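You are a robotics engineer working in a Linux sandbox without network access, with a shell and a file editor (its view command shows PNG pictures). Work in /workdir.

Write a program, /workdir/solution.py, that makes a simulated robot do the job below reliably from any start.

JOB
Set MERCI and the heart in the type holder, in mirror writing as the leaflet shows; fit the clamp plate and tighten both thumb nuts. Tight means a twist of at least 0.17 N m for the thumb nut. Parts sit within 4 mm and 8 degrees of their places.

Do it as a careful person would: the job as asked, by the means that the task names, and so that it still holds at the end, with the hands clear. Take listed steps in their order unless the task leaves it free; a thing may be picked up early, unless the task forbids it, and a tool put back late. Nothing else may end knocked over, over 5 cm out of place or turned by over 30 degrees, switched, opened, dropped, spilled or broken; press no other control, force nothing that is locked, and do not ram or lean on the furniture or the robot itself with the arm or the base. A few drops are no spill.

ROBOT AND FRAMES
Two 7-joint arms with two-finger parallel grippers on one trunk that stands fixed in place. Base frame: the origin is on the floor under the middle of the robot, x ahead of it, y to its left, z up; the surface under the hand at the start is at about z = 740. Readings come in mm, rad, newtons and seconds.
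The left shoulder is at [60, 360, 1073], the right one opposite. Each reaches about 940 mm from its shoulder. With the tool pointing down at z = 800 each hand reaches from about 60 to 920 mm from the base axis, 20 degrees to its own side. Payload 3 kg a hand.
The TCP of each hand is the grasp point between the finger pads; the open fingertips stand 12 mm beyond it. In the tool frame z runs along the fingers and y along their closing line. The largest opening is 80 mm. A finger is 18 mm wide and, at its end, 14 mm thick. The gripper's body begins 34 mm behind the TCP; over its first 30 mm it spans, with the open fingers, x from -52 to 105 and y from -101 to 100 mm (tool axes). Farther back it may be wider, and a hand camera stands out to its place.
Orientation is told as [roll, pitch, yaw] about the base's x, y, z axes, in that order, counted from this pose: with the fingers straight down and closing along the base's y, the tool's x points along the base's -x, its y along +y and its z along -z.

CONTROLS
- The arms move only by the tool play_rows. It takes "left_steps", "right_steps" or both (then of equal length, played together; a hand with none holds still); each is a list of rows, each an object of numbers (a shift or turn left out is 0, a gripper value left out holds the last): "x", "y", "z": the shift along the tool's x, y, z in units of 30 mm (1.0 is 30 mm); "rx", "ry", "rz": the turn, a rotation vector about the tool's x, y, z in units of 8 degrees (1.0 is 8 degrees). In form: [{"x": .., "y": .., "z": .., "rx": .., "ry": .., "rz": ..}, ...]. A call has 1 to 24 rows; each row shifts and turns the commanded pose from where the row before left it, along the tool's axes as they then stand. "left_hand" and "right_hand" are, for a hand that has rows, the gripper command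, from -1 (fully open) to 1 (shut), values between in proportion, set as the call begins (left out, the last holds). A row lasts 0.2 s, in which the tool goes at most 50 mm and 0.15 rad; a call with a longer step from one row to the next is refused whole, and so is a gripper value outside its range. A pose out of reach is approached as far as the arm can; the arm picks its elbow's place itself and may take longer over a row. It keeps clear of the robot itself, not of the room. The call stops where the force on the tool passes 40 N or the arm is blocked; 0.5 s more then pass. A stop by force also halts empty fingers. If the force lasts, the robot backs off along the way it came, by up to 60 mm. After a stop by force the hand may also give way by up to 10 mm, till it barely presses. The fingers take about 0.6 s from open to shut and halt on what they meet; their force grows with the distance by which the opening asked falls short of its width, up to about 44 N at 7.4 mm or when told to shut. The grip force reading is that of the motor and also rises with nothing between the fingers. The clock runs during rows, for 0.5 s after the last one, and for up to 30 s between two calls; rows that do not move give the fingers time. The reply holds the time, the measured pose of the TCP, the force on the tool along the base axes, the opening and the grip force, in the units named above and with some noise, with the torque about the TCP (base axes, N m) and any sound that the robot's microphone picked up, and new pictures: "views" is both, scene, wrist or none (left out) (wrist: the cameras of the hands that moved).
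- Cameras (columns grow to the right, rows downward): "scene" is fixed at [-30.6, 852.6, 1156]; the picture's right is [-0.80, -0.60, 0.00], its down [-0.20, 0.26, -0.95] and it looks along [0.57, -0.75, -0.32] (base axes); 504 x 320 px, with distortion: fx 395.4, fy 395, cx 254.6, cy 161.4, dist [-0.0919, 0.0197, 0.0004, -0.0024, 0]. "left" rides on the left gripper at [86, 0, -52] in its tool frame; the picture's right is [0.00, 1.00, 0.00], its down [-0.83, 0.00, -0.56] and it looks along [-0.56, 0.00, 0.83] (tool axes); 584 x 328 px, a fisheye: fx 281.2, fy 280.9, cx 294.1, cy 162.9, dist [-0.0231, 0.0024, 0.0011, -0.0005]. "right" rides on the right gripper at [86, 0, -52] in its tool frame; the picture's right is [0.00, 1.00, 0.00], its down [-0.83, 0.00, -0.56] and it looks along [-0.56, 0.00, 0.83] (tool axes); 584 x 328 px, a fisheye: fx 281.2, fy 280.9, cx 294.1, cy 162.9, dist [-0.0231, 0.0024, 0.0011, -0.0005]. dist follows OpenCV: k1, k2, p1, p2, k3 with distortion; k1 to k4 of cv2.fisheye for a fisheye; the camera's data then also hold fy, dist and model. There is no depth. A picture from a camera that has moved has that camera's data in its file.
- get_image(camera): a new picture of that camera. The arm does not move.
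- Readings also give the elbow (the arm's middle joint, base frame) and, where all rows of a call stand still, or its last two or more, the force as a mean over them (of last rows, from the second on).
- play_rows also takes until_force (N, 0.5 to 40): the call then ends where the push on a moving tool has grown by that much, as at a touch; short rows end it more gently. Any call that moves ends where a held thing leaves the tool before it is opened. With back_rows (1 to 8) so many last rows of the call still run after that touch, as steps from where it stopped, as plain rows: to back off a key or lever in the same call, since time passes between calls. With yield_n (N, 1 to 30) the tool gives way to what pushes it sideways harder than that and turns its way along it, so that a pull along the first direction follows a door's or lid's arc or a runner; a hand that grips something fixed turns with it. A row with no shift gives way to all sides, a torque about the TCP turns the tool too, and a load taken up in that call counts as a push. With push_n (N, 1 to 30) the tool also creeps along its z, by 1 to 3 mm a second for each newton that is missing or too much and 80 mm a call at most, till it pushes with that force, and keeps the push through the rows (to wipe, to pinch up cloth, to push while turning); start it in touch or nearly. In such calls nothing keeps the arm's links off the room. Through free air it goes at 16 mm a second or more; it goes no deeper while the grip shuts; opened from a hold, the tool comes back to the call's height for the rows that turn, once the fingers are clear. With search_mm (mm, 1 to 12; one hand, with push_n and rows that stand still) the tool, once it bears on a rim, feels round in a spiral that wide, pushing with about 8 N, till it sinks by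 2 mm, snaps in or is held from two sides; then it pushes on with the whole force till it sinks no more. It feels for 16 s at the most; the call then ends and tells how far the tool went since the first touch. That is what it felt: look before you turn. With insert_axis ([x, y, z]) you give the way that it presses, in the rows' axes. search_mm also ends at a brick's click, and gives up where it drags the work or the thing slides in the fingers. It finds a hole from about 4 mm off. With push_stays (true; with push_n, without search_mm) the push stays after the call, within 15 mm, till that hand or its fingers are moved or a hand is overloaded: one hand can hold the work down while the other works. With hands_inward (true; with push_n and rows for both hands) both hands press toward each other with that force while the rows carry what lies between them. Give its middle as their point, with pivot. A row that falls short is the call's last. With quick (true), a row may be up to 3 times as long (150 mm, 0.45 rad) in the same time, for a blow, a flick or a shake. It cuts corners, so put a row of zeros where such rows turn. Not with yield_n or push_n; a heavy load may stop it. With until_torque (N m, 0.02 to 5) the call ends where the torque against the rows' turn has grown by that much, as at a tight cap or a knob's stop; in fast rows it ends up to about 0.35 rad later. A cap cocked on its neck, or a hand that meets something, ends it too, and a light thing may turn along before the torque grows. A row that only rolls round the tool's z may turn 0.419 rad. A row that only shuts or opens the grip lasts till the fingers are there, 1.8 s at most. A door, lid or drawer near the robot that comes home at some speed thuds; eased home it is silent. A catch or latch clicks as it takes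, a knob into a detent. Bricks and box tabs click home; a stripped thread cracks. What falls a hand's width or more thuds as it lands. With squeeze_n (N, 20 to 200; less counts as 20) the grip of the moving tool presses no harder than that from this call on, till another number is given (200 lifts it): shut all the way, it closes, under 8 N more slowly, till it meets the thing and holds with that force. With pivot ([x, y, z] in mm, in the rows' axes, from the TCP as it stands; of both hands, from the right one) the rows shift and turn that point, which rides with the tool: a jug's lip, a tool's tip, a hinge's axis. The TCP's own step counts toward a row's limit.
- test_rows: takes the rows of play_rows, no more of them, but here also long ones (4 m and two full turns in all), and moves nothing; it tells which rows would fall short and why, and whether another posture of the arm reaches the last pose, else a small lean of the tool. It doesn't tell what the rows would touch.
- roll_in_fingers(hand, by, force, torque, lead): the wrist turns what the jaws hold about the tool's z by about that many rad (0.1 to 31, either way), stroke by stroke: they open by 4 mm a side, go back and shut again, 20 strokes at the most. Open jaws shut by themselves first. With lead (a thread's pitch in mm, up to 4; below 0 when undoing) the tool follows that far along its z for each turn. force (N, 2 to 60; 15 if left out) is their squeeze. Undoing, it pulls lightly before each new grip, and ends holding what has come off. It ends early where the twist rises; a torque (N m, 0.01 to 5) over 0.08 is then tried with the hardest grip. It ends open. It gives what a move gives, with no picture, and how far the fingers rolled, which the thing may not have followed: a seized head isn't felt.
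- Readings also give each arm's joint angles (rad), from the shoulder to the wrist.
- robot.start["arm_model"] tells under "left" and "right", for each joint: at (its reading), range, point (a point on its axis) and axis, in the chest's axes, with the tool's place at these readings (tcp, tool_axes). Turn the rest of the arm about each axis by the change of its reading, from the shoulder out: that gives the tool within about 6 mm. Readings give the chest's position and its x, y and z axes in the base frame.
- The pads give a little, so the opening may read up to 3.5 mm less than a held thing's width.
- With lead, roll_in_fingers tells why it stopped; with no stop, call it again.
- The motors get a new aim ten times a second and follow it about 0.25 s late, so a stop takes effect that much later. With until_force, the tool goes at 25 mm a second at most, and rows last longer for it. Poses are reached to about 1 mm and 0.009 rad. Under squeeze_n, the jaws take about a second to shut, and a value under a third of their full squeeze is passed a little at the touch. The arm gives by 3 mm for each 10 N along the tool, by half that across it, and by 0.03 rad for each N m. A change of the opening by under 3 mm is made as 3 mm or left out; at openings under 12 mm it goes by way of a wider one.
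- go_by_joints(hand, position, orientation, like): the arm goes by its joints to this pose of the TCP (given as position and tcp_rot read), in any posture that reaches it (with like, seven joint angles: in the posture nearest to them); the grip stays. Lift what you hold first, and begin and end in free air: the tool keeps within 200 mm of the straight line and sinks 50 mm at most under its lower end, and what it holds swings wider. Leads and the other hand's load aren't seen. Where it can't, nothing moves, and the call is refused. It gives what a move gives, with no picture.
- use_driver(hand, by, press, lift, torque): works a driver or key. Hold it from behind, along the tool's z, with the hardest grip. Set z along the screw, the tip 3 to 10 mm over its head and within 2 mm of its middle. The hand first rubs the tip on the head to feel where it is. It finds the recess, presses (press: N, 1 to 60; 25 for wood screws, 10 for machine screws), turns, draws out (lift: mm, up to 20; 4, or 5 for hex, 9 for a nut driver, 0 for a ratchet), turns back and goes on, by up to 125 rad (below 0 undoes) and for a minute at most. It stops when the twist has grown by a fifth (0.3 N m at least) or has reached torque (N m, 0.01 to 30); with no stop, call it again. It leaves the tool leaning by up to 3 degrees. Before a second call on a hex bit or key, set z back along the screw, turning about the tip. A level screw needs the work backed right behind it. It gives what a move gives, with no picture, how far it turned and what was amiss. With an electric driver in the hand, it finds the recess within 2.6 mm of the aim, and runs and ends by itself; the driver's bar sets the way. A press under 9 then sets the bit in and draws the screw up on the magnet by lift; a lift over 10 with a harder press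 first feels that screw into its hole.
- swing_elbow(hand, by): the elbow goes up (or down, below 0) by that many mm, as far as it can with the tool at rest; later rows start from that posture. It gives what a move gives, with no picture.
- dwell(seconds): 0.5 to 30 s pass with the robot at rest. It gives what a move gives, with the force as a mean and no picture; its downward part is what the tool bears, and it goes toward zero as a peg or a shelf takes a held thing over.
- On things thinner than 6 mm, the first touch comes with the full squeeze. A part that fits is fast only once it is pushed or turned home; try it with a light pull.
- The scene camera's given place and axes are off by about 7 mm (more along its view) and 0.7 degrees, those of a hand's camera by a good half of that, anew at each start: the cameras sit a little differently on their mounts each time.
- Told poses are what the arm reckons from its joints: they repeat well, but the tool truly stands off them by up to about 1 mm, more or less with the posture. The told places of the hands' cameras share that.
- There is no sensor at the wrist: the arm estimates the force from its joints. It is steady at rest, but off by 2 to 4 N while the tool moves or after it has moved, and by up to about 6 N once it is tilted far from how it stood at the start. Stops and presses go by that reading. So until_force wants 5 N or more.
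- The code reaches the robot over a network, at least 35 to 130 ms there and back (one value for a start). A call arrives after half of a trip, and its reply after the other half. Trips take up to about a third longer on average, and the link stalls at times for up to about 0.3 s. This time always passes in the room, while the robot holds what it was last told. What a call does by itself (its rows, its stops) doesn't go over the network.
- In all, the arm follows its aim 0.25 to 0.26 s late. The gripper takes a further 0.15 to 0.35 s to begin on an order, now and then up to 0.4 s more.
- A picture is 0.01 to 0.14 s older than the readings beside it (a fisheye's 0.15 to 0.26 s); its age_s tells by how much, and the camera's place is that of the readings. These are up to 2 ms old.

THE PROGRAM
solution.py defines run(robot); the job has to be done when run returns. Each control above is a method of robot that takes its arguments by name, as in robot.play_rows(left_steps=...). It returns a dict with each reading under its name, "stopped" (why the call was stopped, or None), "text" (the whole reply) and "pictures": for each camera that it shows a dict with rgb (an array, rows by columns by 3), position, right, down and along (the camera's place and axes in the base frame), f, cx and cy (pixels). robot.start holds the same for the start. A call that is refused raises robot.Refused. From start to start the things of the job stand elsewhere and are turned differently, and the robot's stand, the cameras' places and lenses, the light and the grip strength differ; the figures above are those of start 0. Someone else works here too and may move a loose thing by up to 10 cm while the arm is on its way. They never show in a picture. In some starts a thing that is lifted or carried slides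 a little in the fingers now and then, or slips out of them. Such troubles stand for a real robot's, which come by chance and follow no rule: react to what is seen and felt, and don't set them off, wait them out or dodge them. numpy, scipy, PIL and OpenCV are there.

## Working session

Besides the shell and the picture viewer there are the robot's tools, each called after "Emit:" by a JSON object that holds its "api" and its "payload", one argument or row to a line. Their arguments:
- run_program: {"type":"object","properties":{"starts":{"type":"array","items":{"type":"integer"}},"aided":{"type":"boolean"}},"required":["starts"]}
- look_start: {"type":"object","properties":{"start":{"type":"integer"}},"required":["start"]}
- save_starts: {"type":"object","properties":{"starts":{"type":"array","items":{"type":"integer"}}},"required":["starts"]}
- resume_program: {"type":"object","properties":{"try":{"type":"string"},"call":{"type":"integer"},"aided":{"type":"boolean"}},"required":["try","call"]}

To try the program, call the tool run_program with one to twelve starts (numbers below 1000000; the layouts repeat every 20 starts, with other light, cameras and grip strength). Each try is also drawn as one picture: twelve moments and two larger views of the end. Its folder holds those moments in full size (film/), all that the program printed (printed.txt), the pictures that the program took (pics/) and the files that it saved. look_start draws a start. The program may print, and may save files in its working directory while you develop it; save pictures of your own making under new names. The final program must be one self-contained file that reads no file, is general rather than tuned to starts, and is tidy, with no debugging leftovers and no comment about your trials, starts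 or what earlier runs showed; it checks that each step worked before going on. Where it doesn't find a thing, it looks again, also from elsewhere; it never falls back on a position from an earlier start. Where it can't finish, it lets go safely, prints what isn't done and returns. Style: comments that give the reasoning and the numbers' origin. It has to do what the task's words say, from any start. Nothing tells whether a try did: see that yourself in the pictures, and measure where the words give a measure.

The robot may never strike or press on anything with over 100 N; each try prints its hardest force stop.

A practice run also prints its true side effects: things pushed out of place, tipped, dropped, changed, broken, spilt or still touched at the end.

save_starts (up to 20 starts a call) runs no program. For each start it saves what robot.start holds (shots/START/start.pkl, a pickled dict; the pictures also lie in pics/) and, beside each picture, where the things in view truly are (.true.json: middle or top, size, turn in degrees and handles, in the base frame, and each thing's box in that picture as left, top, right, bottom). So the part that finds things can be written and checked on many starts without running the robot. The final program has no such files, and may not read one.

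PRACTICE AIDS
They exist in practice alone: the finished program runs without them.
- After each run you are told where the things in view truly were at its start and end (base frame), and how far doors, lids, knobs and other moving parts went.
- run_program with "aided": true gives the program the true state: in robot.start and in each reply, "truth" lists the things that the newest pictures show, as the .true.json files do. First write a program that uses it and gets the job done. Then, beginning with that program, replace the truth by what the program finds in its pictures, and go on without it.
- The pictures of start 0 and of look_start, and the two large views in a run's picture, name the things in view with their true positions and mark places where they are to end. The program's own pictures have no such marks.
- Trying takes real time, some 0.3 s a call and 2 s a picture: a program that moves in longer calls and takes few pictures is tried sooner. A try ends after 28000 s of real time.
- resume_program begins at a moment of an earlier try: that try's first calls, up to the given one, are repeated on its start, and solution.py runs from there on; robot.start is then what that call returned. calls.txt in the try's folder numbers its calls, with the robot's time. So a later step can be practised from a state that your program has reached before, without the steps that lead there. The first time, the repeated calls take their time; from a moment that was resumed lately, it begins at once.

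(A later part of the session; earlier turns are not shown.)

```bash
cd /workdir && cat src/70_job.py
```

```text
# ----------------------------------------------------------------------------- the job

# For the left arm; the right one mirrors them. All are above and in front of the leaflets, which are 265 mm high.
PARKED = (400, 560, 1060, 0, 0, 0)
SURVEY = (((410, 400, 1060, 0, 22, 0), 80), ((490, 400, 1070, 0, 0, 0), 20),
          ((490, 130, 1070, 0, 0, 0), 50), ((410, 130, 1060, 0, 22, 0), 30))
SURVEY_SHIFTS = ((0, 0), (-40, 60), (20, -60))
# The stamps stop the open fingers at 42 degrees either way from square to the row.
SWING = 31.0
# Half as much again as is asked; the pads slip at 0.35 N m.
TIGHT = 0.26


class Job:
    def __init__(self, robot):
        self.arms = [Arm(robot, "left"), Arm(robot, "right")]
        self.active = None          # the arm that is not parked
        self.bench = None
        self.surveys, self.misses, self.stale = 0, 0, True
        self.carrying = None        # the plan of the part in the hand
        self.failed = []            # the arms and waypoints of picks that went wrong
        self.tight = set()

    # -- getting about

    def obstacles(self):
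        return self.bench.obstacles() if self.bench else []

    def engage(self, arm):
        """Let one arm work, or none; the other waits at the side."""
        if self.active not in (None, arm):
            self.active.go(self.active.mirrored(PARKED), self.obstacles())
        self.active = arm

    def effort(self, arm, way):
        repeats = sum(arm is other and np.abs(way - failed).max() < 12 for other, failed in self.failed)
        return 2 * arm.strain(way) + 0.4 * (arm is not self.active) + abs(way[3] - arm.aim[3]) / 500 + 1.5 * repeats

    def look_at(self, target, distance, earlier=(), toward=None):
        """A picture of a place: from a given side, else 40 degrees off the earlier ones, else from above."""
        def unfit(side):
            if toward is None and earlier:
                return 15 * sum(max(0, side @ unit(view.origin - target) - 0.77) for view in earlier)
            return 8 * (1 - side @ (UP if toward is None else toward))

        options = []
        for arm, yaw, pitch, farther in itertools.product(self.arms, range(-180, 180, 30), (30, 15, 0, -15), (0, 40, 90)):
            pose = arm.viewpoint(target, distance + farther, yaw, pitch)
            options += [(unfit(-(pose @ arm.eye.mount)[:3, 2]) + farther / 60 + self.effort(arm, way), arm, way)
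                        for way in arm.ways_for(pose)]
        obstacles, refusals = self.obstacles(), 0
        for _, arm, way in sorted(options, key=lambda option: option[0]):
            points = arm.points
            if lifted(way, points)[2] == way[2] and arm.clearance([way], obstacles, points) > 0:
                self.engage(arm)
                path = arm.path_to(way, obstacles)
                if path:
                    return arm.follow(path, look=True)
                refusals += 1
                if refusals == 12:
                    break
        raise Trouble("no hand can get a close look at a thing")

    # -- finding things

    def survey(self):
        """Eight pictures from high up, from other places each time. The first ones also calibrate the cameras."""
        shift = np.r_[SURVEY_SHIFTS[self.surveys % len(SURVEY_SHIFTS)], 0, 0, 0, 0]
        self.surveys += 1
        views = []
        for arm in sorted(self.arms, key=lambda arm: arm is not self.active):
            self.engage(arm)
            for way, opening in SURVEY:
                arm.spread(opening)
                views.append(arm.go(arm.mirrored(way + shift), self.obstacles(), look=True))
            arm.calibrated = arm.calibrated or calibrate(arm.eye, views[-len(SURVEY):]) > 0.85
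            if not arm.calibrated:
                raise Trouble(f"the {arm.side} camera does not show the finger pads clearly")
        return views

    def take_stock(self):
        views = self.survey()
        self.bench = self.bench or Bench(views)
        self.bench.views = views
        keep("survey", None, views, None)
        self.find_holder()
        self.bench.find_spots()
        if not self.having("plate"):
            self.find_plate()
        self.examine_spots()
        self.stale = False

    def having(self, kind):
        return [part for part in self.bench.known if part.kind == kind and part.named]

    def locate_holder(self, views, hidden=()):
        """Correct the holder's pose, which a push of 4 N shifts. Once the plate is on, its edges are the clearer."""
        bench, plate = self.bench, self.bench.fitted.get("plate")
        shape, seat = (PLATE, SEATS["plate"]) if plate else (HOLDER, np.eye(4))
        pose, share = align(shape, bench.holder @ seat, views, ON_LEVEL, (12, 8, 5, 3, 2), bench.parts(plate) + list(hidden))
        log("holder", share, step_between(bench.holder @ seat, pose) * K)
        keep("holder", None, views, pose @ inverse(seat))
        if share < 0.55:
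            raise Trouble("the holder is not where it was")
        bench.move_holder(pose @ inverse(seat))

    def find_holder(self):
        """Find the holder, and see how far the work in it has come."""
        bench = self.bench
        for pose in bench.holder_places():
            bench.move_holder(pose)
            middle = apply(pose, (0, 0, RIM))
            views = [self.look_at(middle, 180)]
            views.append(self.look_at(middle, 180, views))
            known = bench.fitted
            for bench.fitted in [{}] + [{"plate": Part("plate", pose @ SEATS["plate"])}] * ("heart" in known or not known):
                try:
                    self.locate_holder(views)
                except Trouble:
                    continue
                bench.fitted = {}
                for name in SEATS:
                    if not self.in_place(name, views) and "plate" not in bench.fitted:
                        break
                return
            bench.fitted = known
        raise Trouble("the holder was not found")

    def find_plate(self):
        bench = self.bench
        for pose in bench.plate_places():
            plate = Part("plate", pose)
            plate.views.append(self.look_at(plate.centre, 200))
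            plate.views.append(self.look_at(plate.centre, 180, plate.views))
            neighbours = bench.neighbours(plate.centre)
            plate.refit(plate.views, neighbours)
            plate.refit(plate.views, neighbours, ALL)
            log("plate", plate.likeness, plate.pose[:3, 3], tilt_of(plate.pose))
            keep("plate", plate, plate.views, pose, neighbours)
            # On the edge of a 6 mm board the plate leans by 2 degrees or more.
            if tilt_of(plate.pose) < 1.7:
                plate.pose = rested("plate", plate.pose)
            if plate.settle((TABLE, BOARD, TABLE + RIB_TOP), neighbours):
                if abs(plate.bottom - TABLE - RIB_TOP) < 1:
                    bench.fixtures.append(RIBS.at(plate.pose))
                bench.loose.append(plate)
                return
        raise Trouble("the clamp plate was not found")

    def examine_spots(self):
        """Look at the spots, nearest to the holder first, till all parts and whatever stands by them are known."""
        bench = self.bench
        while True:
            unnamed = sum(not part.named for part in bench.loose)
            complete = sum(not self.having(kind) for kind in WORD) <= unnamed and len(self.having("nut")) >= 2
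            # The job's things begin within 480 mm of the holder; what lies farther off is searched after a miss.
            wanted = [spot for spot in bench.spots if distance_from(bench.parts(), spot) < 60
                      or not complete and (self.misses or np.linalg.norm(spot - bench.holder[:3, 3]) < 480)]
            if not wanted:
                return complete or self.miss("not all stamps and nuts were found")
            self.examine(wanted[0])

    def miss(self, what):
        """A thing may have been moved, or taken for another: so every second time all are looked at anew."""
        self.misses += 1
        if self.misses % 2 == 0:
            self.bench.loose = [part for part in self.bench.loose if part.kind == "plate"]
        raise Trouble(what)

    def examine(self, spot):
        bench = self.bench
        neighbours = bench.neighbours(spot)
        views = [self.look_at(spot, 150)]
        views.append(self.look_at(spot, 135, views))
        part = recognise(views, spot, neighbours)
        found = part.settle(LEVELS, neighbours)
        # A thing that lies or leans, or fits badly, gets two more looks, one of them at its face.
        if part.likeness > 0.5 and not (found and part.named and tilt_of(part.pose) < 1):
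            views.append(self.look_at(part.centre, 135, toward=part.pose[:3, 2]))
            views.append(self.look_at(part.centre, 135, views))
            part = recognise(views, part.centre, neighbours)
            found = part.settle(LEVELS, neighbours)
        log("examine", spot, part.kind, found, part.likeness, part.marked, part.centre, yaw_of(part.pose), tilt_of(part.pose))
        keep("examine", part, views, frame(spot), neighbours)
        bench.spots = [other for other in bench.spots if other is not spot]
        # Among the things nearby is a brass bead with a hole, 18 mm across, that fills 0.6 of a nut's outline.
        if found and (part.kind != "nut" or part.likeness > 0.75):
            bench.loose.append(part)
            bench.spots = [other for other in bench.spots if distance_from(part.boxes(), other) > 6]
        elif part.likeness > 0.3:
            bench.clutter.append(spot)

    def in_place(self, name, views):
        """Whether the views show a part at its seat in the holder. If so, it counts as fitted from now on."""
        bench = self.bench
        bench.fitted.pop(name, None)
        seat = bench.holder @ SEATS[name]
        part = Part(name.split()[0], seat)
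        if name in WORD:
            # In the row only the faces show clearly.
            patches = [Patch(view, part.centre, ()) for view in views]
            starts = [seat @ frame((x, 0, 0)) for x in (0, -2)]
            part.marked, _, part.pose = best_of([climb(marking_match, name, pose, patches, (0.8, 0.4, 0.2), SLIDING)
                                                 for pose in starts], 1)[0]
            clear = part.named
        else:
            heights = (0,) if name == "plate" else np.arange(0, NUT_STARTED - NUT_HOME + 1, 2)
            leeway = ON_LEVEL if name == "plate" else np.array([0.3, 0.3, 2, 1e-3, 1e-3, 1e-3])
            part.pose, share = max((align(part.shape, seat @ frame((0, 0, z)), views, leeway, (3, 2), bench.parts())
                                    for z in heights), key=lambda fit: fit[1])
            part.likeness = share
            clear = share > 0.6
        off = step_between(seat, part.pose)
        log("in place", name, part.likeness, part.marked, off * K)
        keep("place", part, views, seat)
        if clear and np.hypot(*off[:2]) < 3.5 and abs(off[5]) < 0.1:
            bench.fitted[name] = part
        return name in bench.fitted

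    # -- moving things

    def plan(self, part, goals, fine):
        """A plan that the robot agrees to, with the arm brought over the part, and the view from there."""
        for _ in range(4):
            efforts = {arm: lambda way, arm=arm: self.effort(arm, way) for arm in self.arms}
            plan = best_plan(self.bench, part, goals, fine, efforts)
            if plan is None:
                break
            arm, points = plan.arm, hand_points(plan.width + PLAY)
            log("plan", part.kind, fine, arm.side, plan.pick, plan.place, plan.grip[:3, 3])
            self.engage(arm)
            arm.spread(plan.width + PLAY)
            start, end = approach(plan.pick, points), approach(plan.place, points)
            across = next(arm.route(start, end, self.obstacles(), points), None)
            path = across and arm.path_to(start, self.obstacles(), [plan.pick, start] + across + [plan.place])
            if path:
                return plan, arm.follow(path, look=True)
            self.failed += 2 * [(arm, plan.pick)]
        return None, None

    def pick_up(self, plan, view):
        """Take a part after a last look at it, since it may have been moved meanwhile."""
        arm, part, bench = plan.arm, plan.part, self.bench
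        bench.loose.remove(part)
        part.pose = plan.pose
        # A flat view tells distance badly, so then the earlier ones help.
        views = [view] + (part.views if plan.pick[4] < -10 else [])
        free = (1, 1, 0, 0, 0, 0) if part.kind == "nut" else SLIDING
        found = part.refit(views, bench.neighbours(part.centre), free)
        log("last look", part.kind, found, part.likeness, part.marked, step_between(plan.pose, part.pose) * K)
        keep("last", part, views, plan.pose)
        if not found or apart(part.pose, plan.pose) > 4:
            raise Trouble(f"the {part.kind} is not where it was")
        self.failed.append((arm, plan.pick))
        plan.pick = waypoint(part.pose @ plan.grip, plan.pick[3])
        arm.move([approach(plan.pick, arm.points)])
        if arm.press(plan.pick, 3.0, 8.0) > 2.5:
            raise Trouble(f"the fingers met something on their way to the {part.kind}")
        arm.spread(0, squeeze_n=200)
        log("grip", arm.gap, plan.width, arm.where - plan.pick)
        if abs(arm.gap - plan.width) > 2.5:
            arm.spread(plan.width + PLAY)
            raise Trouble(f"the fingers did not get the {part.kind}")
        # The pads centre and square the part; along them it stays where it was.
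        off = (inverse(plan.grip) @ inverse(part.pose) @ arm.pose)[:3, 3]
        plan.grip = plan.grip @ frame(off * (1, 0, 1))
        arm.load = part.shape.at(inverse(plan.grip))
        self.carrying = plan
        arm.move([approach(plan.pick, arm.points)], 15.0)
        self.check_hold(arm.rise(2, look=True))

    def check_hold(self, view):
        """Measure how the part sits in the fingers. One that has slid far is better put down and taken anew."""
        plan = self.carrying
        arm, part = plan.arm, plan.part
        # Brass mirrors what is near, so edges tell more than colours. The long plate also shows its tilt well.
        leeway = np.array([1.5, 0.3, 0.1, 1e-3, *((0.05, 0.02) if part.kind == "plate" else (1e-3, 1e-3))])
        pose, share = align(part.shape.moved(inverse(plan.grip)), arm.pose, [view], leeway)
        part.pose = pose @ inverse(plan.grip)
        log("hold", part.kind, share, step_between(arm.pose, pose) * K, arm.gap)
        keep("hold", part, [view], arm.pose @ inverse(plan.grip))
        if share < 0.5 or abs(arm.gap - plan.width) > 2.5 or np.linalg.norm(step_between(arm.pose, pose)[:3]) > 2.5:
            raise Trouble(f"the {part.kind} has slid in the fingers")
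        plan.grip = inverse(part.pose) @ arm.pose

    def release(self):
        plan, self.carrying = self.carrying, None
        plan.arm.load = []
        plan.arm.spread(plan.width + PLAY)

    def stage(self, part):
        """Move a part that can't go straight into the holder to a free place: upright if that can be done."""
        places = self.bench.free_places()
        # Let go at a slant of 10 degrees, a stamp rocks upright; the narrowest would fall over at 20.
        slants = [frame(**{axis: angle}) for angle in (10, -10, 90, -90) for axis in ("pitch", "roll")]
        for rest in [frame()] + slants * (part.kind in WIDTHS):
            rest = frame((0, 0, -Part(part.kind, rest).bottom)) @ rest
            rest[:2, 3] -= Part(part.kind, rest).centre[:2]
            goals = [frame(place, yaw) @ rest for place in places for yaw in range(0, 360, 30)]
            plan, view = self.plan(part, goals, False) if goals else (None, None)
            if plan:
                break
        else:
            raise Trouble(f"no hand can take the {part.kind}")
        self.pick_up(plan, view)
        arm = plan.arm
        self.check_hold(arm.go(lifted(plan.place, arm.points, 2), self.obstacles(), look=True))
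        place = waypoint(plan.goal @ plan.grip, plan.place[3])
        arm.move([raised(place, 12)], 10.0)
        if arm.press(raised(place, -1.5)) > 5:
            raise Trouble(f"something is in the way where the {part.kind} was to go")
        self.release()
        arm.rise()
        self.failed.pop()
        if part.kind == "plate":
            raise Trouble("the plate had to be moved")
        self.bench.spots.insert(0, Part(part.kind, plan.goal).centre)
        self.examine(self.bench.spots[0])

    def fetch(self, kind, seats):
        """Pick a part up in a grip that suits one of its seats in the holder, and tell which seat."""
        bench = self.bench
        for _ in range(5):
            parts = sorted((part for part in self.having(kind) if part in bench.loose), key=lambda part: -part.marked)
            for part in parts:
                plan, view = self.plan(part, [bench.holder @ seat for seat in seats], True)
                if plan:
                    self.pick_up(plan, view)
                    return inverse(bench.holder) @ plan.goal
            if not parts and kind in WIDTHS:
                parts = sorted((part for part in bench.loose if not part.named),
                               key=lambda part: abs(WIDTHS[part.kind] - WIDTHS[kind]))
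            if not parts:
                self.miss(f"the {kind} was not found")
            self.stage(parts[0])
        raise Trouble(f"the {kind} could not be brought into a good grip")

    def insert(self, seat, entries):
        """Bring the part in the hand down into a seat in the holder.

        Its way leads through narrow places; each is given by its height over the seat and by how far along
        the slot the part is best off the seat there. Where it sticks, the robot feels for the way in.
        """
        plan, bench = self.carrying, self.bench
        arm = plan.arm

        def way(height, along=0.0):
            return waypoint(bench.holder @ frame((along, 0, height)) @ seat @ plan.grip, plan.place[3])

        def measure(view):
            self.check_hold(view)
            self.locate_holder([view], plan.part.boxes(1.0))

        measure(arm.go(lifted(way(0, entries[0][1]), arm.points, 8), self.obstacles(), look=True))
        for _ in range(3):
            over = way(entries[0][0] + 4, entries[0][1])
            measure(arm.move([np.r_[over[:2], arm.aim[2], over[3:]], over], 10.0, look=True))
            for (height, along), (deeper, _) in zip(entries, entries[1:] + [(-3.5, 0)]):
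                arm.move([np.r_[way(0, along)[:2], arm.aim[2], way(0)[3:]]])
                for feel in (True, False):
                    arm.press(np.r_[arm.aim[:2], way(deeper + 2)[2], arm.aim[3:]], 1.5)
                    short = arm.where[2] - way(max(0, deeper + 2))[2]
                    log("press", plan.part.kind, height, short, (inverse(bench.holder @ seat) @ arm.pose @ inverse(plan.grip))[:3, 3], arm.reading("ft_force"))
                    if short < 2 or not feel:
                        break
                    arm.play([{}] * 3, push_n=9, search_mm=3)
                    log("search", arm.reply["stopped"], arm.reply["text"].split("\n")[-3:])
                    arm.aim = arm.where
                if short >= 2:
                    break
            else:
                return
            arm.move([np.r_[arm.aim[:2], over[2] + 6, arm.aim[3:]]], 5.0)
        raise Trouble(f"the {plan.part.kind} did not go in")

    def leave(self, name):
        """Let go of the part in its seat, and see that it is there."""
        plan, bench = self.carrying, self.bench
        arm, part = plan.arm, plan.part
        # Feeling its way in, the part may have dragged the holder along.
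        dragged = np.r_[(arm.pose @ inverse(plan.grip) - bench.holder @ SEATS[name])[:2, 3], 0]
        self.release()
        view = arm.rise(15, look=True)
        bench.move_holder(frame(dragged) @ bench.holder)
        if name == "plate":
            bench.fitted[name] = part
        self.locate_holder([view], [] if name == "plate" else part.shape.at(bench.holder @ SEATS[name], 1.0))
        if not self.in_place(name, [view]):
            raise Trouble(f"the {part.kind} does not sit right")
        self.failed.pop()

    # -- the steps

    def set_stamp(self, name):
        """Each stamp goes in 6 mm off the one before and is slid up to it; the last one takes the gap that is left."""
        last = name == WORD[-1]
        entry = frame((0 if last else -6, 0, 0)) @ SEATS[name]
        self.fetch(name, [entry])
        self.insert(entry, [(LETTER_TOP, -2.5 * last), (RIM - SLOT_FLOOR, 0)])
        arm = self.carrying.arm
        if not last:
            reached = (inverse(self.bench.holder @ SEATS[name]) @ arm.pose @ inverse(self.carrying.grip))[0, 3]
            arm.move([raised(arm.where, 0.5)])
            # A millimetre too far only shifts the holder, and makes sure that the row is closed.
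            arm.press(arm.aim + np.r_[self.bench.holder[:3, 0] * (1.2 - reached), 0, 0, 0], 1.0)
        self.leave(name)

    def fit_plate(self, name):
        """The window passes over the letters, which are packed toward +x, before the holes meet the studs."""
        seat = self.fetch(name, [SEATS[name] @ frame(yaw=yaw) for yaw in (0, 180)])
        self.insert(seat, [(SLOT_FLOOR + LETTER_TOP - RIM, 0.7), (STUD_TIP - RIM, 0)])
        self.leave(name)

    def start_nut(self, name):
        seat = self.fetch("nut", [SEATS[name] @ frame((0, 0, NUT_STARTED - NUT_HOME), flip + yaw)
                                  for yaw in (0, 20, -20) for flip in (0, 180)])
        self.insert(seat, [(STUD_TIP - NUT_STARTED, 0)])
        self.leave(name)
        self.tight.discard(name)

    def straddle(self, name):
        """Bring open fingers down round a nut on its stud, square to the row. Returns the arm and that waypoint."""
        bench = self.bench
        points = hand_points(2 * NUT_RADIUS + PLAY)

        def pose(flip):
            return bench.holder @ SEATS[name] @ frame((0, 0, FINGERTIP + 2.5), flip) @ FINGERS_DOWN

        options = [(sum(self.effort(arm, turned(way, by)) for by in (-SWING, SWING)), arm, flip, way)
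                   for arm in self.arms for flip in (0, 180) for way in arm.ways_for(pose(flip))]
        for cost, arm, flip, way in sorted(options, key=lambda option: option[0]):
            sweep = [turned(way, by) for by in np.linspace(-SWING, SWING, 5)]
            if cost == np.inf or arm.clearance(sweep, bench.obstacles(bench.fitted[name], 0.0), points) < 0:
                continue
            self.engage(arm)
            arm.spread(2 * NUT_RADIUS + PLAY)
            path = arm.path_to(raised(way, 35), self.obstacles(), sweep)
            if path:
                self.nut_height(name, arm.follow(path, look=True))
                way = waypoint(pose(flip), way[3])
                arm.move([raised(way, 30)])
                if arm.press(way, 3.0, 8.0) > 2:
                    self.failed.append((arm, turned(way, SWING)))
                    raise Trouble("the fingers met something on their way to a nut")
                return arm, way
        raise Trouble("no hand can turn a nut there")

    def nut_height(self, name, view):
        """See that a nut is on its stud, and tell how far above the plate."""
        self.locate_holder([view])
        if not self.in_place(name, [view]):
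            raise Trouble("a nut is not on its stud")
        return self.bench.fitted[name].bottom - TABLE - NUT_HOME

    def tighten(self, name):
        """Turn a nut clockwise, stroke by stroke, till the torque is reached with the nut down on the plate."""
        for _ in range(6):
            arm, way = self.straddle(name)
            for _ in range(15):
                arm.move([turned(way, SWING)])
                stopped = arm.call("roll_in_fingers", hand=arm.side, by=np.radians(2 * SWING), torque=TIGHT, lead=PITCH)
                log("roll", stopped, arm.where - way, arm.gap, arm.reply["text"].split("\n")[-1:])
                arm.aim, arm.opening = arm.where, None
                arm.spread(2 * NUT_RADIUS + PLAY)
                if stopped:
                    break
            arm.move([way])
            height = self.nut_height(name, arm.move([raised(way, 35)], 15.0, look=True))
            if stopped and "torque asked for" in stopped and height < 2.5:
                self.tight.add(name)
                return
        raise Trouble("a nut did not become tight")

    # -- the whole

    def let_go(self):
        """After trouble: put what the hand still holds back where it came from, and clear the table."""
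        arm, plan = self.active, self.carrying
        if plan and arm.gap > 5:
            arm.rise(10)
            arm.go(lifted(plan.pick, arm.points, 10), self.obstacles())
            arm.press(raised(plan.pick, -1), 2.0)
        if plan:
            self.release()
        elif arm and arm.opening == 0:
            arm.spread(arm.gap + PLAY, squeeze_n=200)
        if arm:
            arm.rise(10)

    def remaining(self):
        """The steps that are still to do, in their order: (what, method, the part's name)."""
        fitted = self.bench.fitted if self.bench else {}
        steps = [(f"set the stamp {name}", self.set_stamp, name) for name in WORD]
        steps += [("fit the clamp plate", self.fit_plate, "plate")]
        steps += [(f"put thumb {name} on its stud", self.start_nut, name) for name in NUTS]
        return [step for step in steps if step[2] not in fitted] \
            + [(f"tighten thumb {name}", self.tighten, name) for name in NUTS if name not in self.tight or name not in fitted]

    def work(self):
        # The hands start somewhere over the table: first up, above the leaflets, then aside.
        for arm in self.arms:
            arm.move([np.r_[arm.aim[:2], 1070, arm.aim[3:]], arm.mirrored(PARKED)])
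        troubles = {}
        while self.remaining():
            what, step, name = self.remaining()[0]
            try:
                if self.stale:
                    self.let_go()
                    self.take_stock()
                else:
                    log("STEP", what)
                    step(name)
            except Trouble as trouble:
                print(f"Trying to {what}: {trouble}.")
                self.stale = True
                troubles[what] = troubles.get(what, 0) + 1
                if troubles[what] == 8:
                    return

    def finish(self):
        """Leave the hands empty and at the sides."""
        for _ in range(3):
            try:
                self.let_go()
                return self.engage(None)
            except Trouble as trouble:
                print(f"Clearing the hands: {trouble}.")


def run(robot):
    job = Job(robot)
    try:
        job.work()
    except Trouble as trouble:
        print(f"Giving up: {trouble}.")
    job.finish()
    left = [step[0] for step in job.remaining()]
    print("Not done: " + "; ".join(left) + "." if left else "Done: the type is set and clamped.")
```

```bash
cd /workdir && ls runs | tail -30 && cat dev/kept.py dev/sub.py && ls runs/018_start4 && sed -n 1,200p runs/018_start4/log.txt | cut -c1-220 | head -150
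```

```text
002_start1
003_start1
004_start1
005_start1
006_start0
006_start5
007_start4
008_start4
009_start4
010_start4
011_start4
012_start4
013_start4
014_start11
014_start14
014_start16
014_start18
014_start2
014_start5
014_start6
014_start7
015_start4
016_start4
017_start4
018_start10
018_start4
018_start9
019_start4
020_start4
import sys; sys.path.insert(0,'/workdir/dev')
from data import *
S=lib()
import json,functools
@functools.cache
def index(dir):
    fs=sorted(glob.glob(dir+'/pics/*t.json'),key=lambda f:int(f.split('/')[-1].split('_')[0])); fs=[f for f in fs if '/000_' not in f]
    return fs,np.array([json.load(open(f))['position'] for f in fs])
def find(dir,d):
    fs,P=index(dir)
    if 'i' in d: return fs[d['i']][:-4]+'png'
    return fs[np.argmin(np.linalg.norm(P-(d['tool']@d['eye']['told'])[:3,3],axis=1)+0.004*np.abs(np.array([int(f.split('/')[-1].split('_')[0]) for f in fs])-d['n']*1.2))][:-4]+'png'
class Kept(dict):
    def __missing__(self,key):
        if key=='V':
            V=[]
            for d in self['views']:
                e=S.Eye.__new__(S.Eye); e.__dict__.update(d['eye'])
                rgb=cv2.imread(find(self['dir'],d))[:,:,::-1].copy()
                v=S.View(e,d['tool'],d['gap'],{'rgb':rgb}); v.n=d['n']; v.side=d['side']; v.truth=d.get('truth'); V.append(v)
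            return V
        if key=='B': return [S.Box(*np.c_[l,h],p) for l,h,p in self['boxes']]
        raise KeyError(key)
def kept(run):
    out=[]
    for f in sorted(glob.glob('/workdir/runs/%s/kept.pkl'%(run if '_' in run else run+'*'))):
        out+=[Kept(k,dir=f[:-9],run=f.split('/')[3]) for k in pickle.load(open(f,'rb'))]
    return out
def tiles(k,zoom=2,half=64):
    T=[]
    for v in k['V']:
        if k['tag']=='survey': im=draw(S,v,[],1)
        elif k['tag']=='holder': im=draw(S,v,[(S.HOLDER,k['ref'])],1)
        elif k['kind']=='plate': im=draw(S,v,[(S.PLATE,k['ref'],(0,255,0)),(S.PLATE,k['pose'])],1)
        else:
            p=S.Part(k['kind'],k['pose']); c=k['ref'][:3,3] if k['tag']=='examine' else p.centre
            im=draw_part(S,v,[p],zoom,(c,half)); o=np.round(v.project(c))-half
            for h in p.shape.hulls if k['tag']!='examine' else []:
                q=(v.project(S.apply(k['ref'],h))-o+0.5)*zoom-0.5
                cv2.polylines(im,[cv2.convexHull(np.int32(q*16))],True,(0,255,0),1,cv2.LINE_AA,4)
        T.append(label(im,'%s %d %s %s'%(k['run'].replace('start',''),v.n,k['tag'],k['kind'])))
    return T
if __name__=='__main__':
    K=kept(sys.argv[1]); tags=sys.argv[2].split(','); a,b=(int(x) for x in sys.argv[3:5]) if len(sys.argv)>3 else (0,9999)
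    T=[t for k in K if (k['tag'] in tags or '%s:%s'%(k['tag'],k['kind']) in tags) and a<=k['n']<=b for t in tiles(k)][:25]
    sheet(T,min(len(T),1300//max(t.shape[1] for t in T)))
def sub(f,a,b,n=1):
    f='/workdir/src/'+f; s=open(f).read(); assert a in s,(f,a); open(f,'w').write(s.replace(a,b,n))
def between(f,a,b,new):
    """replace from the start of a up to the start of b"""
    f='/workdir/src/'+f; s=open(f).read(); i=s.index(a); j=s.index(b,i+1) if b else len(s); open(f,'w').write(s[:i]+new+s[j:])
calls.txt
film
film.png
kept.pkl
log.txt
pics
printed.txt
solution.py
  30    42 holder 0.74 [-3.0 -0.1 -0.0 0.0 -0.0 -2.1]
  30    42 in place M 0.00 0.34 [0.1 -3.8 0.0 -0.0 -0.0 -3.3]
  34    56 plate 0.89 [385.4 -217.4 755.1] 1.25
  38    62 examine [337.0 52.0 750.0] I True 0.82 0.75 [337.5 53.5 753.8] 62.97 0.00
  42    68 examine [337.0 7.0 750.0] E True 0.81 0.89 [339.6 10.1 753.8] 136.71 0.00
  46    74 examine [316.0 187.0 750.0] R True 0.81 0.72 [318.3 191.0 753.8] 173.71 0.00
  50    80 examine [562.0 160.0 750.0] heart True 0.85 0.94 [562.4 159.0 753.8] -126.55 0.00
  54    88 examine [301.0 -137.0 750.0] nut True 0.83 0.94 [300.5 -133.2 751.5] 34.01 0.00
  58    94 examine [490.0 -155.0 750.0] nut True 0.94 0.98 [494.0 -157.6 745.5] 64.10 0.00
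  66   111 examine [487.0 259.0 750.0] L True 0.80 0.74 [485.4 258.6 759.8] -90.01 0.00
  70   118 examine [325.0 256.0 750.0] C True 0.84 0.71 [325.4 254.8 753.8] 89.77 0.00
  74   126 examine [424.0 313.0 750.0] A True 0.82 0.78 [423.5 310.1 759.8] -89.57 0.00
  78   136 examine [382.0 -260.0 750.0] L False 0.46 0.68 [405.4 -281.8 742.7] -3.81 48.10
  85   155 examine [355.0 433.0 750.0] M True 0.89 0.80 [357.0 430.8 753.8] -18.84 0.00
  85   155 STEP set the stamp M
  85   155 plan M True left [355.6 431.3 769.5 -18.8 20.0 0.0] [410.7 3.0 781.5 -92.1 20.0 0.0] [-1.5 0.0 29.5]
  88   162 last look M True 0.92 0.94 [0.8 0.3 -0.0 0.0 0.0 0.0]
  91   167 grip 17.60 18.00 [0.0 0.3 -0.9 0.1 0.1 0.2]
  93   169 hold M 0.94 [-0.8 -0.1 -0.0 0.0 0.0 -0.0] 17.60
  95   174 hold M 0.77 [-0.0 0.1 -0.0 -0.0 0.0 -0.0] 17.60
  95   174 holder 0.99 [-0.2 0.5 -0.0 -0.0 -0.0 -0.7]
  96   175 hold M 0.92 [0.3 0.0 -0.0 0.0 0.0 -0.0] 17.60
  96   175 holder 0.95 [-0.5 -0.3 -0.0 -0.0 -0.0 0.5]
  98   180 press M 29.00 0.95 [0.4 -0.1 10.5] [-0.9 -0.7 -0.3]
 100   183 press M 7.50 -0.05 [0.8 0.2 -0.0] [-0.2 -0.4 0.7]
 104   189 holder 0.95 [-1.4 -0.1 0.0 -0.0 -0.0 0.1]
 104   189 in place M 0.00 0.97 [0.8 -0.4 -0.0 -0.0 -0.0 -0.8]
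 104   189 STEP set the stamp E
 104   189 plan E True left [342.9 7.1 764.5 -223.3 0.0 -0.0] [411.7 22.0 776.5 -92.2 -0.0 0.0] [-4.5 0.0 24.5]
 106   194 last look E True 0.85 0.86 [-0.0 0.0 0.0 0.0 0.0 -1.6]
 109   199 grip 17.60 18.00 [-0.2 -0.4 0.5 0.0 -0.2 -0.1]
 111   201 hold E 0.96 [-1.2 0.0 -0.0 -0.0 0.0 0.0] 17.60
 113   206 hold E 0.85 [-0.0 -0.1 -0.0 0.0 0.0 -0.0] 17.60
 113   206 holder 0.98 [0.0 -0.3 0.0 -0.0 -0.0 0.7]
 114   207 hold E 0.79 [0.1 -0.1 -0.0 0.0 0.0 -0.0] 17.60
 114   207 holder 0.95 [-0.1 0.1 0.0 0.0 -0.0 -0.8]
 116   212 press E 29.00 -0.93 [0.2 0.4 8.6] [-1.4 -0.1 -0.9]
 118   215 press E 7.50 -0.03 [0.3 0.4 -0.0] [-1.0 -0.2 -0.6]
 122   221 holder 0.97 [-0.7 0.1 0.0 0.0 -0.0 0.1]
 122   221 in place E 0.00 0.94 [0.8 0.1 -0.0 0.0 0.0 0.0]
 122   221 STEP set the stamp R
 122   221 plan R True right [321.8 190.6 766.5 -6.3 -0.0 -0.0] [412.1 33.8 778.5 87.9 0.0 -0.0] [-3.5 0.0 26.5]
 127   231 last look R True 0.89 0.87 [-2.0 0.4 -0.0 0.0 -0.0 -4.1]
 130   236 grip 17.60 18.00 [-1.2 -0.1 -0.6 0.1 -0.2 0.2]
 132   239 hold R 1.00 [-0.2 -0.2 0.0 0.0 -0.0 -0.0] 17.60
 134   242 hold R 0.75 [-0.0 0.0 0.0 0.0 -0.0 -0.0] 17.60
 134   242 holder 0.97 [0.4 -0.5 0.0 0.0 -0.0 0.1]
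 135   244 hold R 0.84 [0.0 0.0 0.0 0.0 -0.0 -0.0] 17.60
 135   244 holder 0.92 [0.2 0.1 0.0 0.0 -0.0 0.1]
 137   248 press R 29.00 -0.68 [-0.2 -0.5 8.8] [1.0 0.3 1.2]
 139   252 press R 7.50 -0.08 [-0.3 0.1 -0.1] [-0.7 0.3 3.5]
 143   258 holder 0.98 [2.6 0.2 -0.0 0.0 -0.0 0.4]
 143   258 in place R 0.00 0.73 [-1.4 -0.4 0.0 -0.0 -0.0 -1.6]
 143   258 STEP set the stamp C
 143   258 plan C True right [325.4 251.8 768.5 269.8 0.0 -0.0] [412.1 46.1 780.5 88.5 0.0 -0.0] [-3.0 0.0 28.5]
 146   264 last look C True 0.89 0.87 [-1.0 1.0 -0.0 -0.0 -0.0 -1.6]
 149   269 grip 17.30 18.00 [0.1 0.5 -0.6 -0.1 -0.1 0.0]
 151   272 hold C 0.99 [-0.8 -0.0 0.0 0.0 0.0 -0.0] 17.30
 154   278 hold C 0.98 [-0.0 -0.0 0.0 -0.0 -0.0 -0.0] 17.30
 154   278 holder 0.96 [0.0 -0.1 0.0 0.0 -0.0 -0.1]
 155   280 hold C 0.96 [-0.0 -0.0 0.0 0.0 -0.0 -0.0] 17.30
 155   280 holder 0.93 [-0.4 0.2 0.0 0.0 -0.0 -0.0]
 157   284 press C 29.00 -0.10 [-0.4 0.2 9.4] [-0.4 1.2 -0.3]
 159   288 press C 7.50 -0.10 [-1.0 0.2 -0.1] [-0.3 1.0 1.8]
 163   293 holder 0.93 [2.6 0.3 0.0 0.0 -0.0 0.1]
 163   293 in place C 0.00 0.82 [-2.2 -0.3 0.0 0.0 0.0 0.8]
 163   293 STEP set the stamp I
 163   293 plan I True right [339.7 57.9 764.5 63.0 0.0 -0.0] [412.8 60.9 776.5 88.4 0.0 -0.0] [-5.0 0.0 24.5]
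 165   296 last look I True 0.88 0.70 [-0.2 0.4 -0.0 0.0 0.0 3.3]
 168   301 grip 17.60 18.00 [0.1 -0.2 -0.3 -0.1 -0.1 0.1]
 170   304 hold I 0.94 [-1.4 -0.1 -0.0 -0.0 0.0 0.0] 17.60
 172   305 hold I 0.82 [0.0 0.0 0.0 -0.0 0.0 0.0] 17.60
 172   305 holder 0.82 [-0.5 0.1 0.0 0.0 -0.0 0.5]
 173   307 hold I 0.83 [0.0 -0.0 -0.0 -0.0 0.0 0.0] 17.60
 173   307 holder 0.87 [0.0 0.1 0.0 0.0 -0.0 -0.5]
 175   311 press I 29.00 -0.31 [-0.6 -0.1 9.2] [-1.1 -0.1 1.0]
 177   315 press I 7.50 0.09 [-0.9 -0.3 0.1] [-1.6 0.6 1.7]
 181   321 holder 0.93 [2.4 -0.1 0.0 0.0 -0.0 0.1]
 181   321 in place I 0.00 0.95 [-2.4 -0.0 0.0 0.0 0.0 -0.0]
 181   321 STEP set the stamp heart
 181   321 plan heart True right [562.4 159.0 770.5 53.5 0.0 -0.0] [412.8 65.7 782.5 88.6 0.0 -0.0] [0.0 0.0 30.5]
 183   324 last look heart True 0.89 0.89 [-1.6 0.8 0.0 0.0 0.0 2.5]
 186   329 grip 17.60 18.00 [0.4 -0.7 0.1 -0.1 0.1 0.1]
 188   331 hold heart 0.90 [-0.1 0.2 0.0 -0.0 0.0 0.0] 17.60
 190   334 hold heart 0.82 [-0.0 0.0 0.0 -0.0 0.0 0.0] 17.60
 190   334 holder 0.96 [0.3 -0.2 0.0 0.0 -0.0 -0.1]
 191   335 hold heart 0.90 [-0.2 -0.0 0.1 -0.0 0.0 0.0] 17.60
 191   335 holder 0.94 [-0.1 0.1 0.0 0.0 -0.0 0.1]
 193   340 press heart 29.00 -0.60 [-2.5 0.2 8.9] [-0.5 0.6 0.8]
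 195   343 press heart 7.50 0.10 [-1.1 0.3 0.1] [-1.0 0.8 1.2]
 197   346 holder 0.95 [0.9 -0.2 0.0 -0.0 -0.0 -0.1]
 197   346 in place heart 0.00 0.87 [0.6 0.6 -0.0 0.0 0.0 2.5]
 197   346 STEP fit the clamp plate
 197   346 plan plate True left [385.3 -217.2 767.0 -91.4 -0.0 -0.0] [411.9 29.9 772.5 -91.5 -0.0 0.0] [0.0 0.0 13.0]
 202   357 last look plate True 0.88 0.00 [0.2 0.6 0.0 0.0 0.0 -0.3]
 205   362 grip 39.40 40.00 [0.7 -0.4 -0.0 -0.0 -0.2 -0.4]
 207   364 hold plate 0.70 [-0.2 0.0 -0.2 -0.0 0.7 -0.1] 39.40
 209   368 hold plate 0.68 [0.0 0.0 -0.1 -0.0 -0.1 -0.0] 39.40
 209   368 holder 0.67 [-0.0 0.2 -0.0 0.0 -0.0 -0.3]
 210   369 hold plate 0.73 [-0.3 0.0 -0.1 -0.0 -0.1 -0.0] 39.40
 210   369 holder 0.43 [4.5 -0.1 -0.0 -0.0 0.0 -11.9]
 210   369 PRINT Trying to fit the clamp plate: the holder is not where it was.
 246   422 holder 0.77 [-2.0 0.2 -0.0 0.0 -0.0 -1.5]
 246   422 in place M 0.00 0.85 [0.0 0.0 0.0 0.0 0.0 0.0]
 246   422 in place E 0.00 0.85 [-0.4 0.6 -0.0 -0.0 -0.0 0.0]
 246   422 in place R 0.00 0.89 [-0.6 0.2 0.0 -0.0 -0.0 -0.8]
 246   422 in place C 0.00 0.89 [-1.0 0.2 0.0 0.0 0.0 -0.0]
 246   422 in place I 0.00 0.91 [-1.0 0.2 -0.0 0.0 0.0 0.0]
 246   422 in place heart 0.00 0.91 [0.8 1.0 -0.0 0.0 0.0 0.8]
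 246   422 in place plate 0.17 0.00 [-1.3 -1.3 -0.0 0.0 0.0 -0.6]
 250   435 plate 0.84 [386.5 -217.6 755.7] 1.76
 250   435 STEP fit the clamp plate
 250   435 plan plate True right [385.9 -217.2 768.5 88.4 0.3 -1.7] [412.2 30.0 773.0 88.5 0.0 -0.0] [0.0 0.0 13.5]
 253   439 last look plate True 0.89 0.00 [0.1 -0.5 -0.0 -0.0 0.0 0.2]
 256   444 grip 39.40 40.00 [-0.4 -0.2 0.1 -0.0 -0.2 0.1]
 258   446 hold plate 0.87 [-0.1 0.2 0.1 -0.0 -0.7 -0.1] 39.40
 260   450 hold plate 0.83 [-0.1 0.0 0.2 -0.0 0.3 -0.0] 39.40
 260   450 holder 0.93 [0.4 -0.4 0.0 -0.0 0.0 -0.0]
 261   451 hold plate 0.79 [-0.0 -0.1 0.1 0.0 -0.1 0.0] 39.40
 261   451 holder 0.68 [-0.1 -0.1 -0.0 -0.0 -0.0 -1.2]
 263   454 press plate 21.50 0.16 [0.5 -0.1 17.7] [-1.1 1.4 -1.4]
 265   456 press plate 15.50 15.26 [0.2 0.2 15.3] [-0.2 1.5 -1.8]
 266   474 search None ['the right tool went since the first touch: [-1.5, -1.9, -3.0]', 'chest position: [0.0, -0.1, 1073.1]', 'chest axes: [[1.0, 0.0, 0.0], [0.0, 1.0, 0.0], [0.0, 0.0, 1.0]]']
 267   475 press plate 15.50 -1.74 [1.9 -1.4 -1.7] [-0.6 1.9 1.5]
 269   478 holder 0.91 [0.5 0.3 -0.0 -0.0 0.0 -1.2]
 269   478 in place plate 0.91 0.00 [-0.0 0.0 -0.0 -0.0 0.0 -0.0]
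 269   478 STEP put thumb nut 1 on its stud
 269   478 plan nut True right [494.0 -157.6 753.5 79.1 0.0 0.0] [405.8 -40.9 784.5 86.1 -0.0 -0.0] [0.0 0.0 13.5]
 272   482 last look nut True 0.93 0.94 [0.9 -0.2 0.0 0.0 0.0 0.0]
 275   488 grip 23.70 24.00 [-1.4 0.1 -1.3 0.1 0.3 0.1]
 277   490 hold nut 0.84 [-1.0 0.0 0.1 -0.0 0.0 0.0] 23.70
 279   493 hold nut 0.84 [0.2 -0.1 0.0 -0.0 0.0 0.0] 23.70
 279   493 holder 0.99 [-0.5 -0.0 -0.0 -0.0 0.0 0.0]
 280   494 hold nut 0.83 [-0.0 -0.0 0.0 -0.0 0.0 -0.0] 23.70
 280   494 holder 0.95 [0.0 -0.2 -0.0 -0.0 0.0 -0.0]
 282   497 press nut 4.00 -0.09 [0.8 0.3 -0.1] [-0.9 1.6 0.1]
 284   500 holder 0.97 [1.8 -0.2 -0.0 -0.0 0.0 -0.2]
 284   500 in place nut 1 0.82 0.00 [-0.1 0.1 7.5 -0.0 0.0 -0.0]
 284   500 STEP put thumb nut 2 on its stud
 284   500 plan nut True left [300.5 -133.2 759.5 -11.0 -0.0 0.0] [414.6 95.2 784.5 -74.1 0.0 0.0] [0.0 0.0 13.5]
 289   510 last look nut True 0.84 0.99 [0.7 0.5 -0.0 0.0 0.0 0.0]
 292   516 grip 23.00 24.00 [0.3 0.5 0.3 -0.0 0.0 0.1]
 294   518 hold nut 0.94 [-1.7 -0.0 0.0 -0.0 0.0 -0.0] 23.00
 296   521 hold nut 0.91 [0.1 -0.1 0.0 0.0 0.0 0.0] 23.00
 296   521 holder 0.57 [-0.9 -0.2 0.0 0.0 -0.0 0.9]
 297   523 hold nut 0.89 [-0.0 0.0 0.0 0.0 0.0 -0.0] 23.00
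 297   523 holder 0.70 [0.1 1.2 0.0 0.0 0.0 0.7]
 299   525 press nut 4.00 3.83 [-0.1 -0.4 3.8] [-1.6 -0.4 0.4]
 300   542 search None ['the left tool went since the first touch: [3.1, -1.2, -5.1]', 'chest position: [0.0, 0.0, 1073.1]', 'chest axes: [[1.0, 0.0, 0.0], [0.0, 1.0, -0.0001], [0.0, 0.0001, 1.0]]']
 301   543 press nut 4.00 -1.27 [2.0 2.4 -1.3] [3.2 3.8 5.6]
```

```bash
cd /workdir && cat runs/018_start10/log.txt | cut -c1-240 | tail -50; cat runs/018_start10/printed.txt; cat src/ex4.py; cat runs/020*/log.txt | cut -c1-260 | tail -30
```

```text
 266   415 plan nut True left [253.7 -229.3 753.5 -144.8 0.0 0.0] [333.7 108.5 784.5 -142.1 -0.0 0.0] [0.0 0.0 13.5]
 267   415    test: left_ left hand would fall short: row 1, 2, 3, 4, 5 (row 1: joint 1, 2 at its end (1 is at the shoulder); short by 130.0 mm and 0.122 rad; another posture of the arm reaches the last pose)
 268   415    test: left_ left hand would fall short: row 2, 3, 4, 5, 6 (row 2: joint 1, 2 at its end (1 is at the shoulder); short by 129.0 mm and 0.105 rad; another posture of the arm reaches the last pose)
 269   415    test: left_ left hand would fall short: row 1, 2, 3, 4, 5, 6 (row 1: joint 1, 2 at its end (1 is at the shoulder); short by 65.0 mm and 0.017 rad; another posture of the arm reaches the last pose)
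 270   415    test: left_ left hand would fall short: row 2, 3, 4, 5, 6 (row 2: joint 1, 2 at its end (1 is at the shoulder); short by 133.0 mm and 0.07 rad; another posture of the arm reaches the last pose)
 271   415    test: left_ left hand would fall short: row 2, 3, 4, 5, 6 (row 2: joint 1, 2 at its end (1 is at the shoulder); short by 128.0 mm and 0.07 rad; another posture of the arm reaches the last pose)
 272   415    test: left_ left hand would fall short: row 1, 2, 3, 4, 5, 6 (row 1: joint 1, 2 at its end (1 is at the shoulder); short by 54.0 mm and 0.017 rad; another posture of the arm reaches the last pose)
 272   415 plan nut True left [253.7 -229.3 753.5 -174.8 0.0 0.0] [333.7 108.5 784.5 -162.1 0.0 0.0] [0.0 0.0 13.5]
 273   415    test: left_ left hand would fall short: row 1, 2, 3, 4, 5 (row 1: joint 1, 2 at its end (1 is at the shoulder); short by 131.0 mm and 0.087 rad; another posture of the arm reaches the last pose)
 274   415    test: left_ left hand would fall short: row 2, 3, 4, 5, 6 (row 2: joint 1, 2 at its end (1 is at the shoulder); short by 131.0 mm and 0.087 rad; another posture of the arm reaches the last pose)
 275   415    test: left_ left hand would fall short: row 1, 2, 3, 4, 5, 6 (row 1: joint 1, 2 at its end (1 is at the shoulder); short by 68.0 mm and 0.035 rad; another posture of the arm reaches the last pose)
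 276   415    test: left_ left hand would fall short: row 2, 3, 4, 5, 6 (row 2: joint 1, 2 at its end (1 is at the shoulder); short by 135.0 mm and 0.052 rad; another posture of the arm reaches the last pose)
 277   415    test: left_ left hand would fall short: row 2, 3, 4, 5, 6 (row 2: joint 1, 2 at its end (1 is at the shoulder); short by 130.0 mm and 0.052 rad; another posture of the arm reaches the last pose)
 278   415    test: left_ left hand would fall short: row 1, 2, 3, 4, 5, 6 (row 1: joint 1, 2 at its end (1 is at the shoulder); short by 58.0 mm and 0.017 rad; another posture of the arm reaches the last pose)
 278   415 plan nut True left [253.7 -229.3 753.5 -189.8 0.0 0.0] [333.7 108.5 784.5 -182.1 0.0 0.0] [0.0 0.0 13.5]
 279   415    test: left_ left hand would fall short: row 1, 2, 3, 4, 5 (row 1: joint 1, 2 at its end (1 is at the shoulder); short by 132.0 mm and 0.175 rad; another posture of the arm reaches the last pose)
 280   415    test: left_ left hand would fall short: row 2, 3, 4, 5, 6 (row 2: joint 1, 2 at its end (1 is at the shoulder); short by 133.0 mm and 0.175 rad; another posture of the arm reaches the last pose)
 281   415    test: left_ left hand would fall short: row 1, 2, 3, 4, 5, 6 (row 1: joint 1, 2 at its end (1 is at the shoulder); short by 69.0 mm and 0.052 rad; another posture of the arm reaches the last pose)
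 282   415    test: left_ left hand would fall short: row 2, 3, 4, 5, 6 (row 2: joint 1, 2 at its end (1 is at the shoulder); short by 137.0 mm and 0.105 rad; another posture of the arm reaches the last pose)
 283   415    test: left_ left hand would fall short: row 2, 3, 4, 5, 6 (row 2: joint 1, 2 at its end (1 is at the shoulder); short by 131.0 mm and 0.105 rad; another posture of the arm reaches the last pose)
 284   415    test: left_ left hand would fall short: row 1, 2, 3, 4, 5, 6 (row 1: joint 1, 2 at its end (1 is at the shoulder); short by 58.0 mm and 0.052 rad; another posture of the arm reaches the last pose)
 284   415 plan nut True right [510.6 -80.1 753.5 25.5 0.0 -0.0] [333.7 108.5 784.5 17.9 -0.0 -0.0] [0.0 0.0 13.5]
 289   430 last look nut True 0.94 0.99 [1.7 -1.0 -0.0 0.0 0.0 0.0]
 292   435 grip 24.10 24.00 [0.7 -0.2 0.5 -0.1 -0.1 -0.3]
 294   438 hold nut 0.88 [-1.0 -0.1 -0.0 0.0 0.0 0.0] 24.10
 296   441 hold nut 0.84 [0.1 0.0 -0.0 -0.0 0.0 -0.0] 24.10
 296   441 holder 0.88 [-4.4 -0.1 0.0 -0.0 -0.0 -0.2]
 297   442 hold nut 0.86 [-0.0 -0.0 -0.0 -0.0 0.0 0.0] 24.10
 297   442 holder 1.00 [-0.4 -0.3 0.0 0.0 -0.0 0.6]
 299   445 press nut 4.00 3.79 [-0.1 -0.1 3.8] [-1.1 -0.7 0.4]
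 300   462 search None ['the right tool went since the first touch: [4.7, -2.7, -5.1]', 'chest position: [0.1, 0.0, 1073.0]', 'chest axes: [[1.0, 0.0, -0.0001], [0.0, 1.0, -0.0001], [0.0001, 0.0001, 1.0]]']
 301   463 press nut 4.00 -1.21 [3.6 -4.0 -1.2] [1.7 6.4 4.7]
 303   466 holder 0.96 [1.9 -1.9 0.0 0.0 0.0 1.0]
 303   466 in place nut 1 0.58 0.00 [0.2 0.1 7.7 0.0 0.0 -0.0]
 303   466 PRINT Trying to put thumb nut 1 on its stud: the nut does not sit right.
 334   505 holder 0.39 [1.2 0.2 -0.0 0.0 -0.0 0.4]
 334   505 holder 0.52 [1.0 -1.8 0.0 -0.0 -0.0 -0.7]
 340   513 holder 0.08 [0.0 1.9 0.0 -0.0 -0.0 -1.2]
 340   513 holder 0.03 [-2.0 -0.5 -0.0 0.0 0.0 -1.0]
 344   518 holder 0.09 [1.9 -0.7 0.0 0.0 -0.0 3.9]
 344   518 holder 0.03 [-0.0 -2.0 -0.0 -0.0 0.0 0.7]
 344   518 PRINT Trying to put thumb nut 1 on its stud: the holder was not found.
 375   557 holder 0.37 [0.2 -0.2 -0.0 0.0 0.0 0.4]
 375   557 holder 0.50 [0.0 -2.0 0.0 -0.0 0.0 -0.7]
 381   565 holder 0.10 [0.0 -0.7 -0.0 -0.0 -0.0 -5.5]
 381   565 holder 0.04 [-2.3 -2.0 0.0 -0.0 0.0 -3.5]
 385   570 holder 0.10 [-4.8 -1.3 0.0 0.0 -0.0 4.4]
 385   570 holder 0.04 [-0.0 -2.7 -0.0 -0.0 0.0 0.9]
 385   570 PRINT Trying to put thumb nut 1 on its stud: the holder was not found.
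 385   570 real time 496.01 in calls 442.12
Trying to put thumb nut 1 on its stud: the nut does not sit right.
Trying to put thumb nut 1 on its stud: the holder was not found.
Trying to put thumb nut 1 on its stud: the holder was not found.
ABORTED
np.set_printoptions(suppress=True,linewidth=200,precision=2)
def run(robot):
    s=robot.start
    s.setdefault('pictures',{})
    s['pictures']['left']=robot.get_image(camera='left')['pictures']['left']
    A=Arm(robot,'left'); mid=A.aim.copy(); print(mid, A.gap)
    def nut(): return [(t['centre'][:2],t['yaw']) for t in robot.get_image(camera='left')['truth'] if t['name'] in('type holder',) or ('nut' in t['name'] and t['centre'][2]>760)]
    def tail(): return [l for l in A.reply['text'].split('\n') if not l.startswith(('left_','right_','t:','chest'))]
    A.opening=None
    for shut in (1,0):
      for step in (2,5):
        for thr in (0.1,0.15,0.2,0.25,0.3,0.4):
            out=[]
            for rep in range(2 if shut else 2*(thr<0.3)):
                A.spread(33); A.move([turned(mid,20-20*rep)])
                if shut: A.spread(0)
                a=A.where[3]; f=A.reading('finger_force')
                st=A.play(rows_through(A.aim,between(A.aim,turned(A.aim,-20),5,step)),until_torque=thr)
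                out.append((bool(st),round(float(A.where[3]-a),1),float(A.reading('moment')[2]))); A.aim=A.where if st else turned(A.aim,-20)
            print(shut,step,thr,out,f)
      print(nut())
    for o in [dict(by=0.6,torque=0.26,lead=1),dict(by=1.05,torque=0.26,lead=1),dict(by=0.6,torque=0.26,lead=1,force=30),dict(by=1.05,torque=0.26,lead=1,force=30),dict(by=0.3,torque=0.22,force=30),dict(by=0.6,torque=0.22)]:
        A.spread(33); A.move([turned(mid,30)]); t=A.reply['t']
        A.reply=robot.roll_in_fingers(hand='left',**o); A.aim=A.where; A.opening=None
        print(o,round(A.reply['t']-t,1),A.where-mid,tail())
    print(nut())cat: 'runs/020*/log.txt': No such file or directory
```

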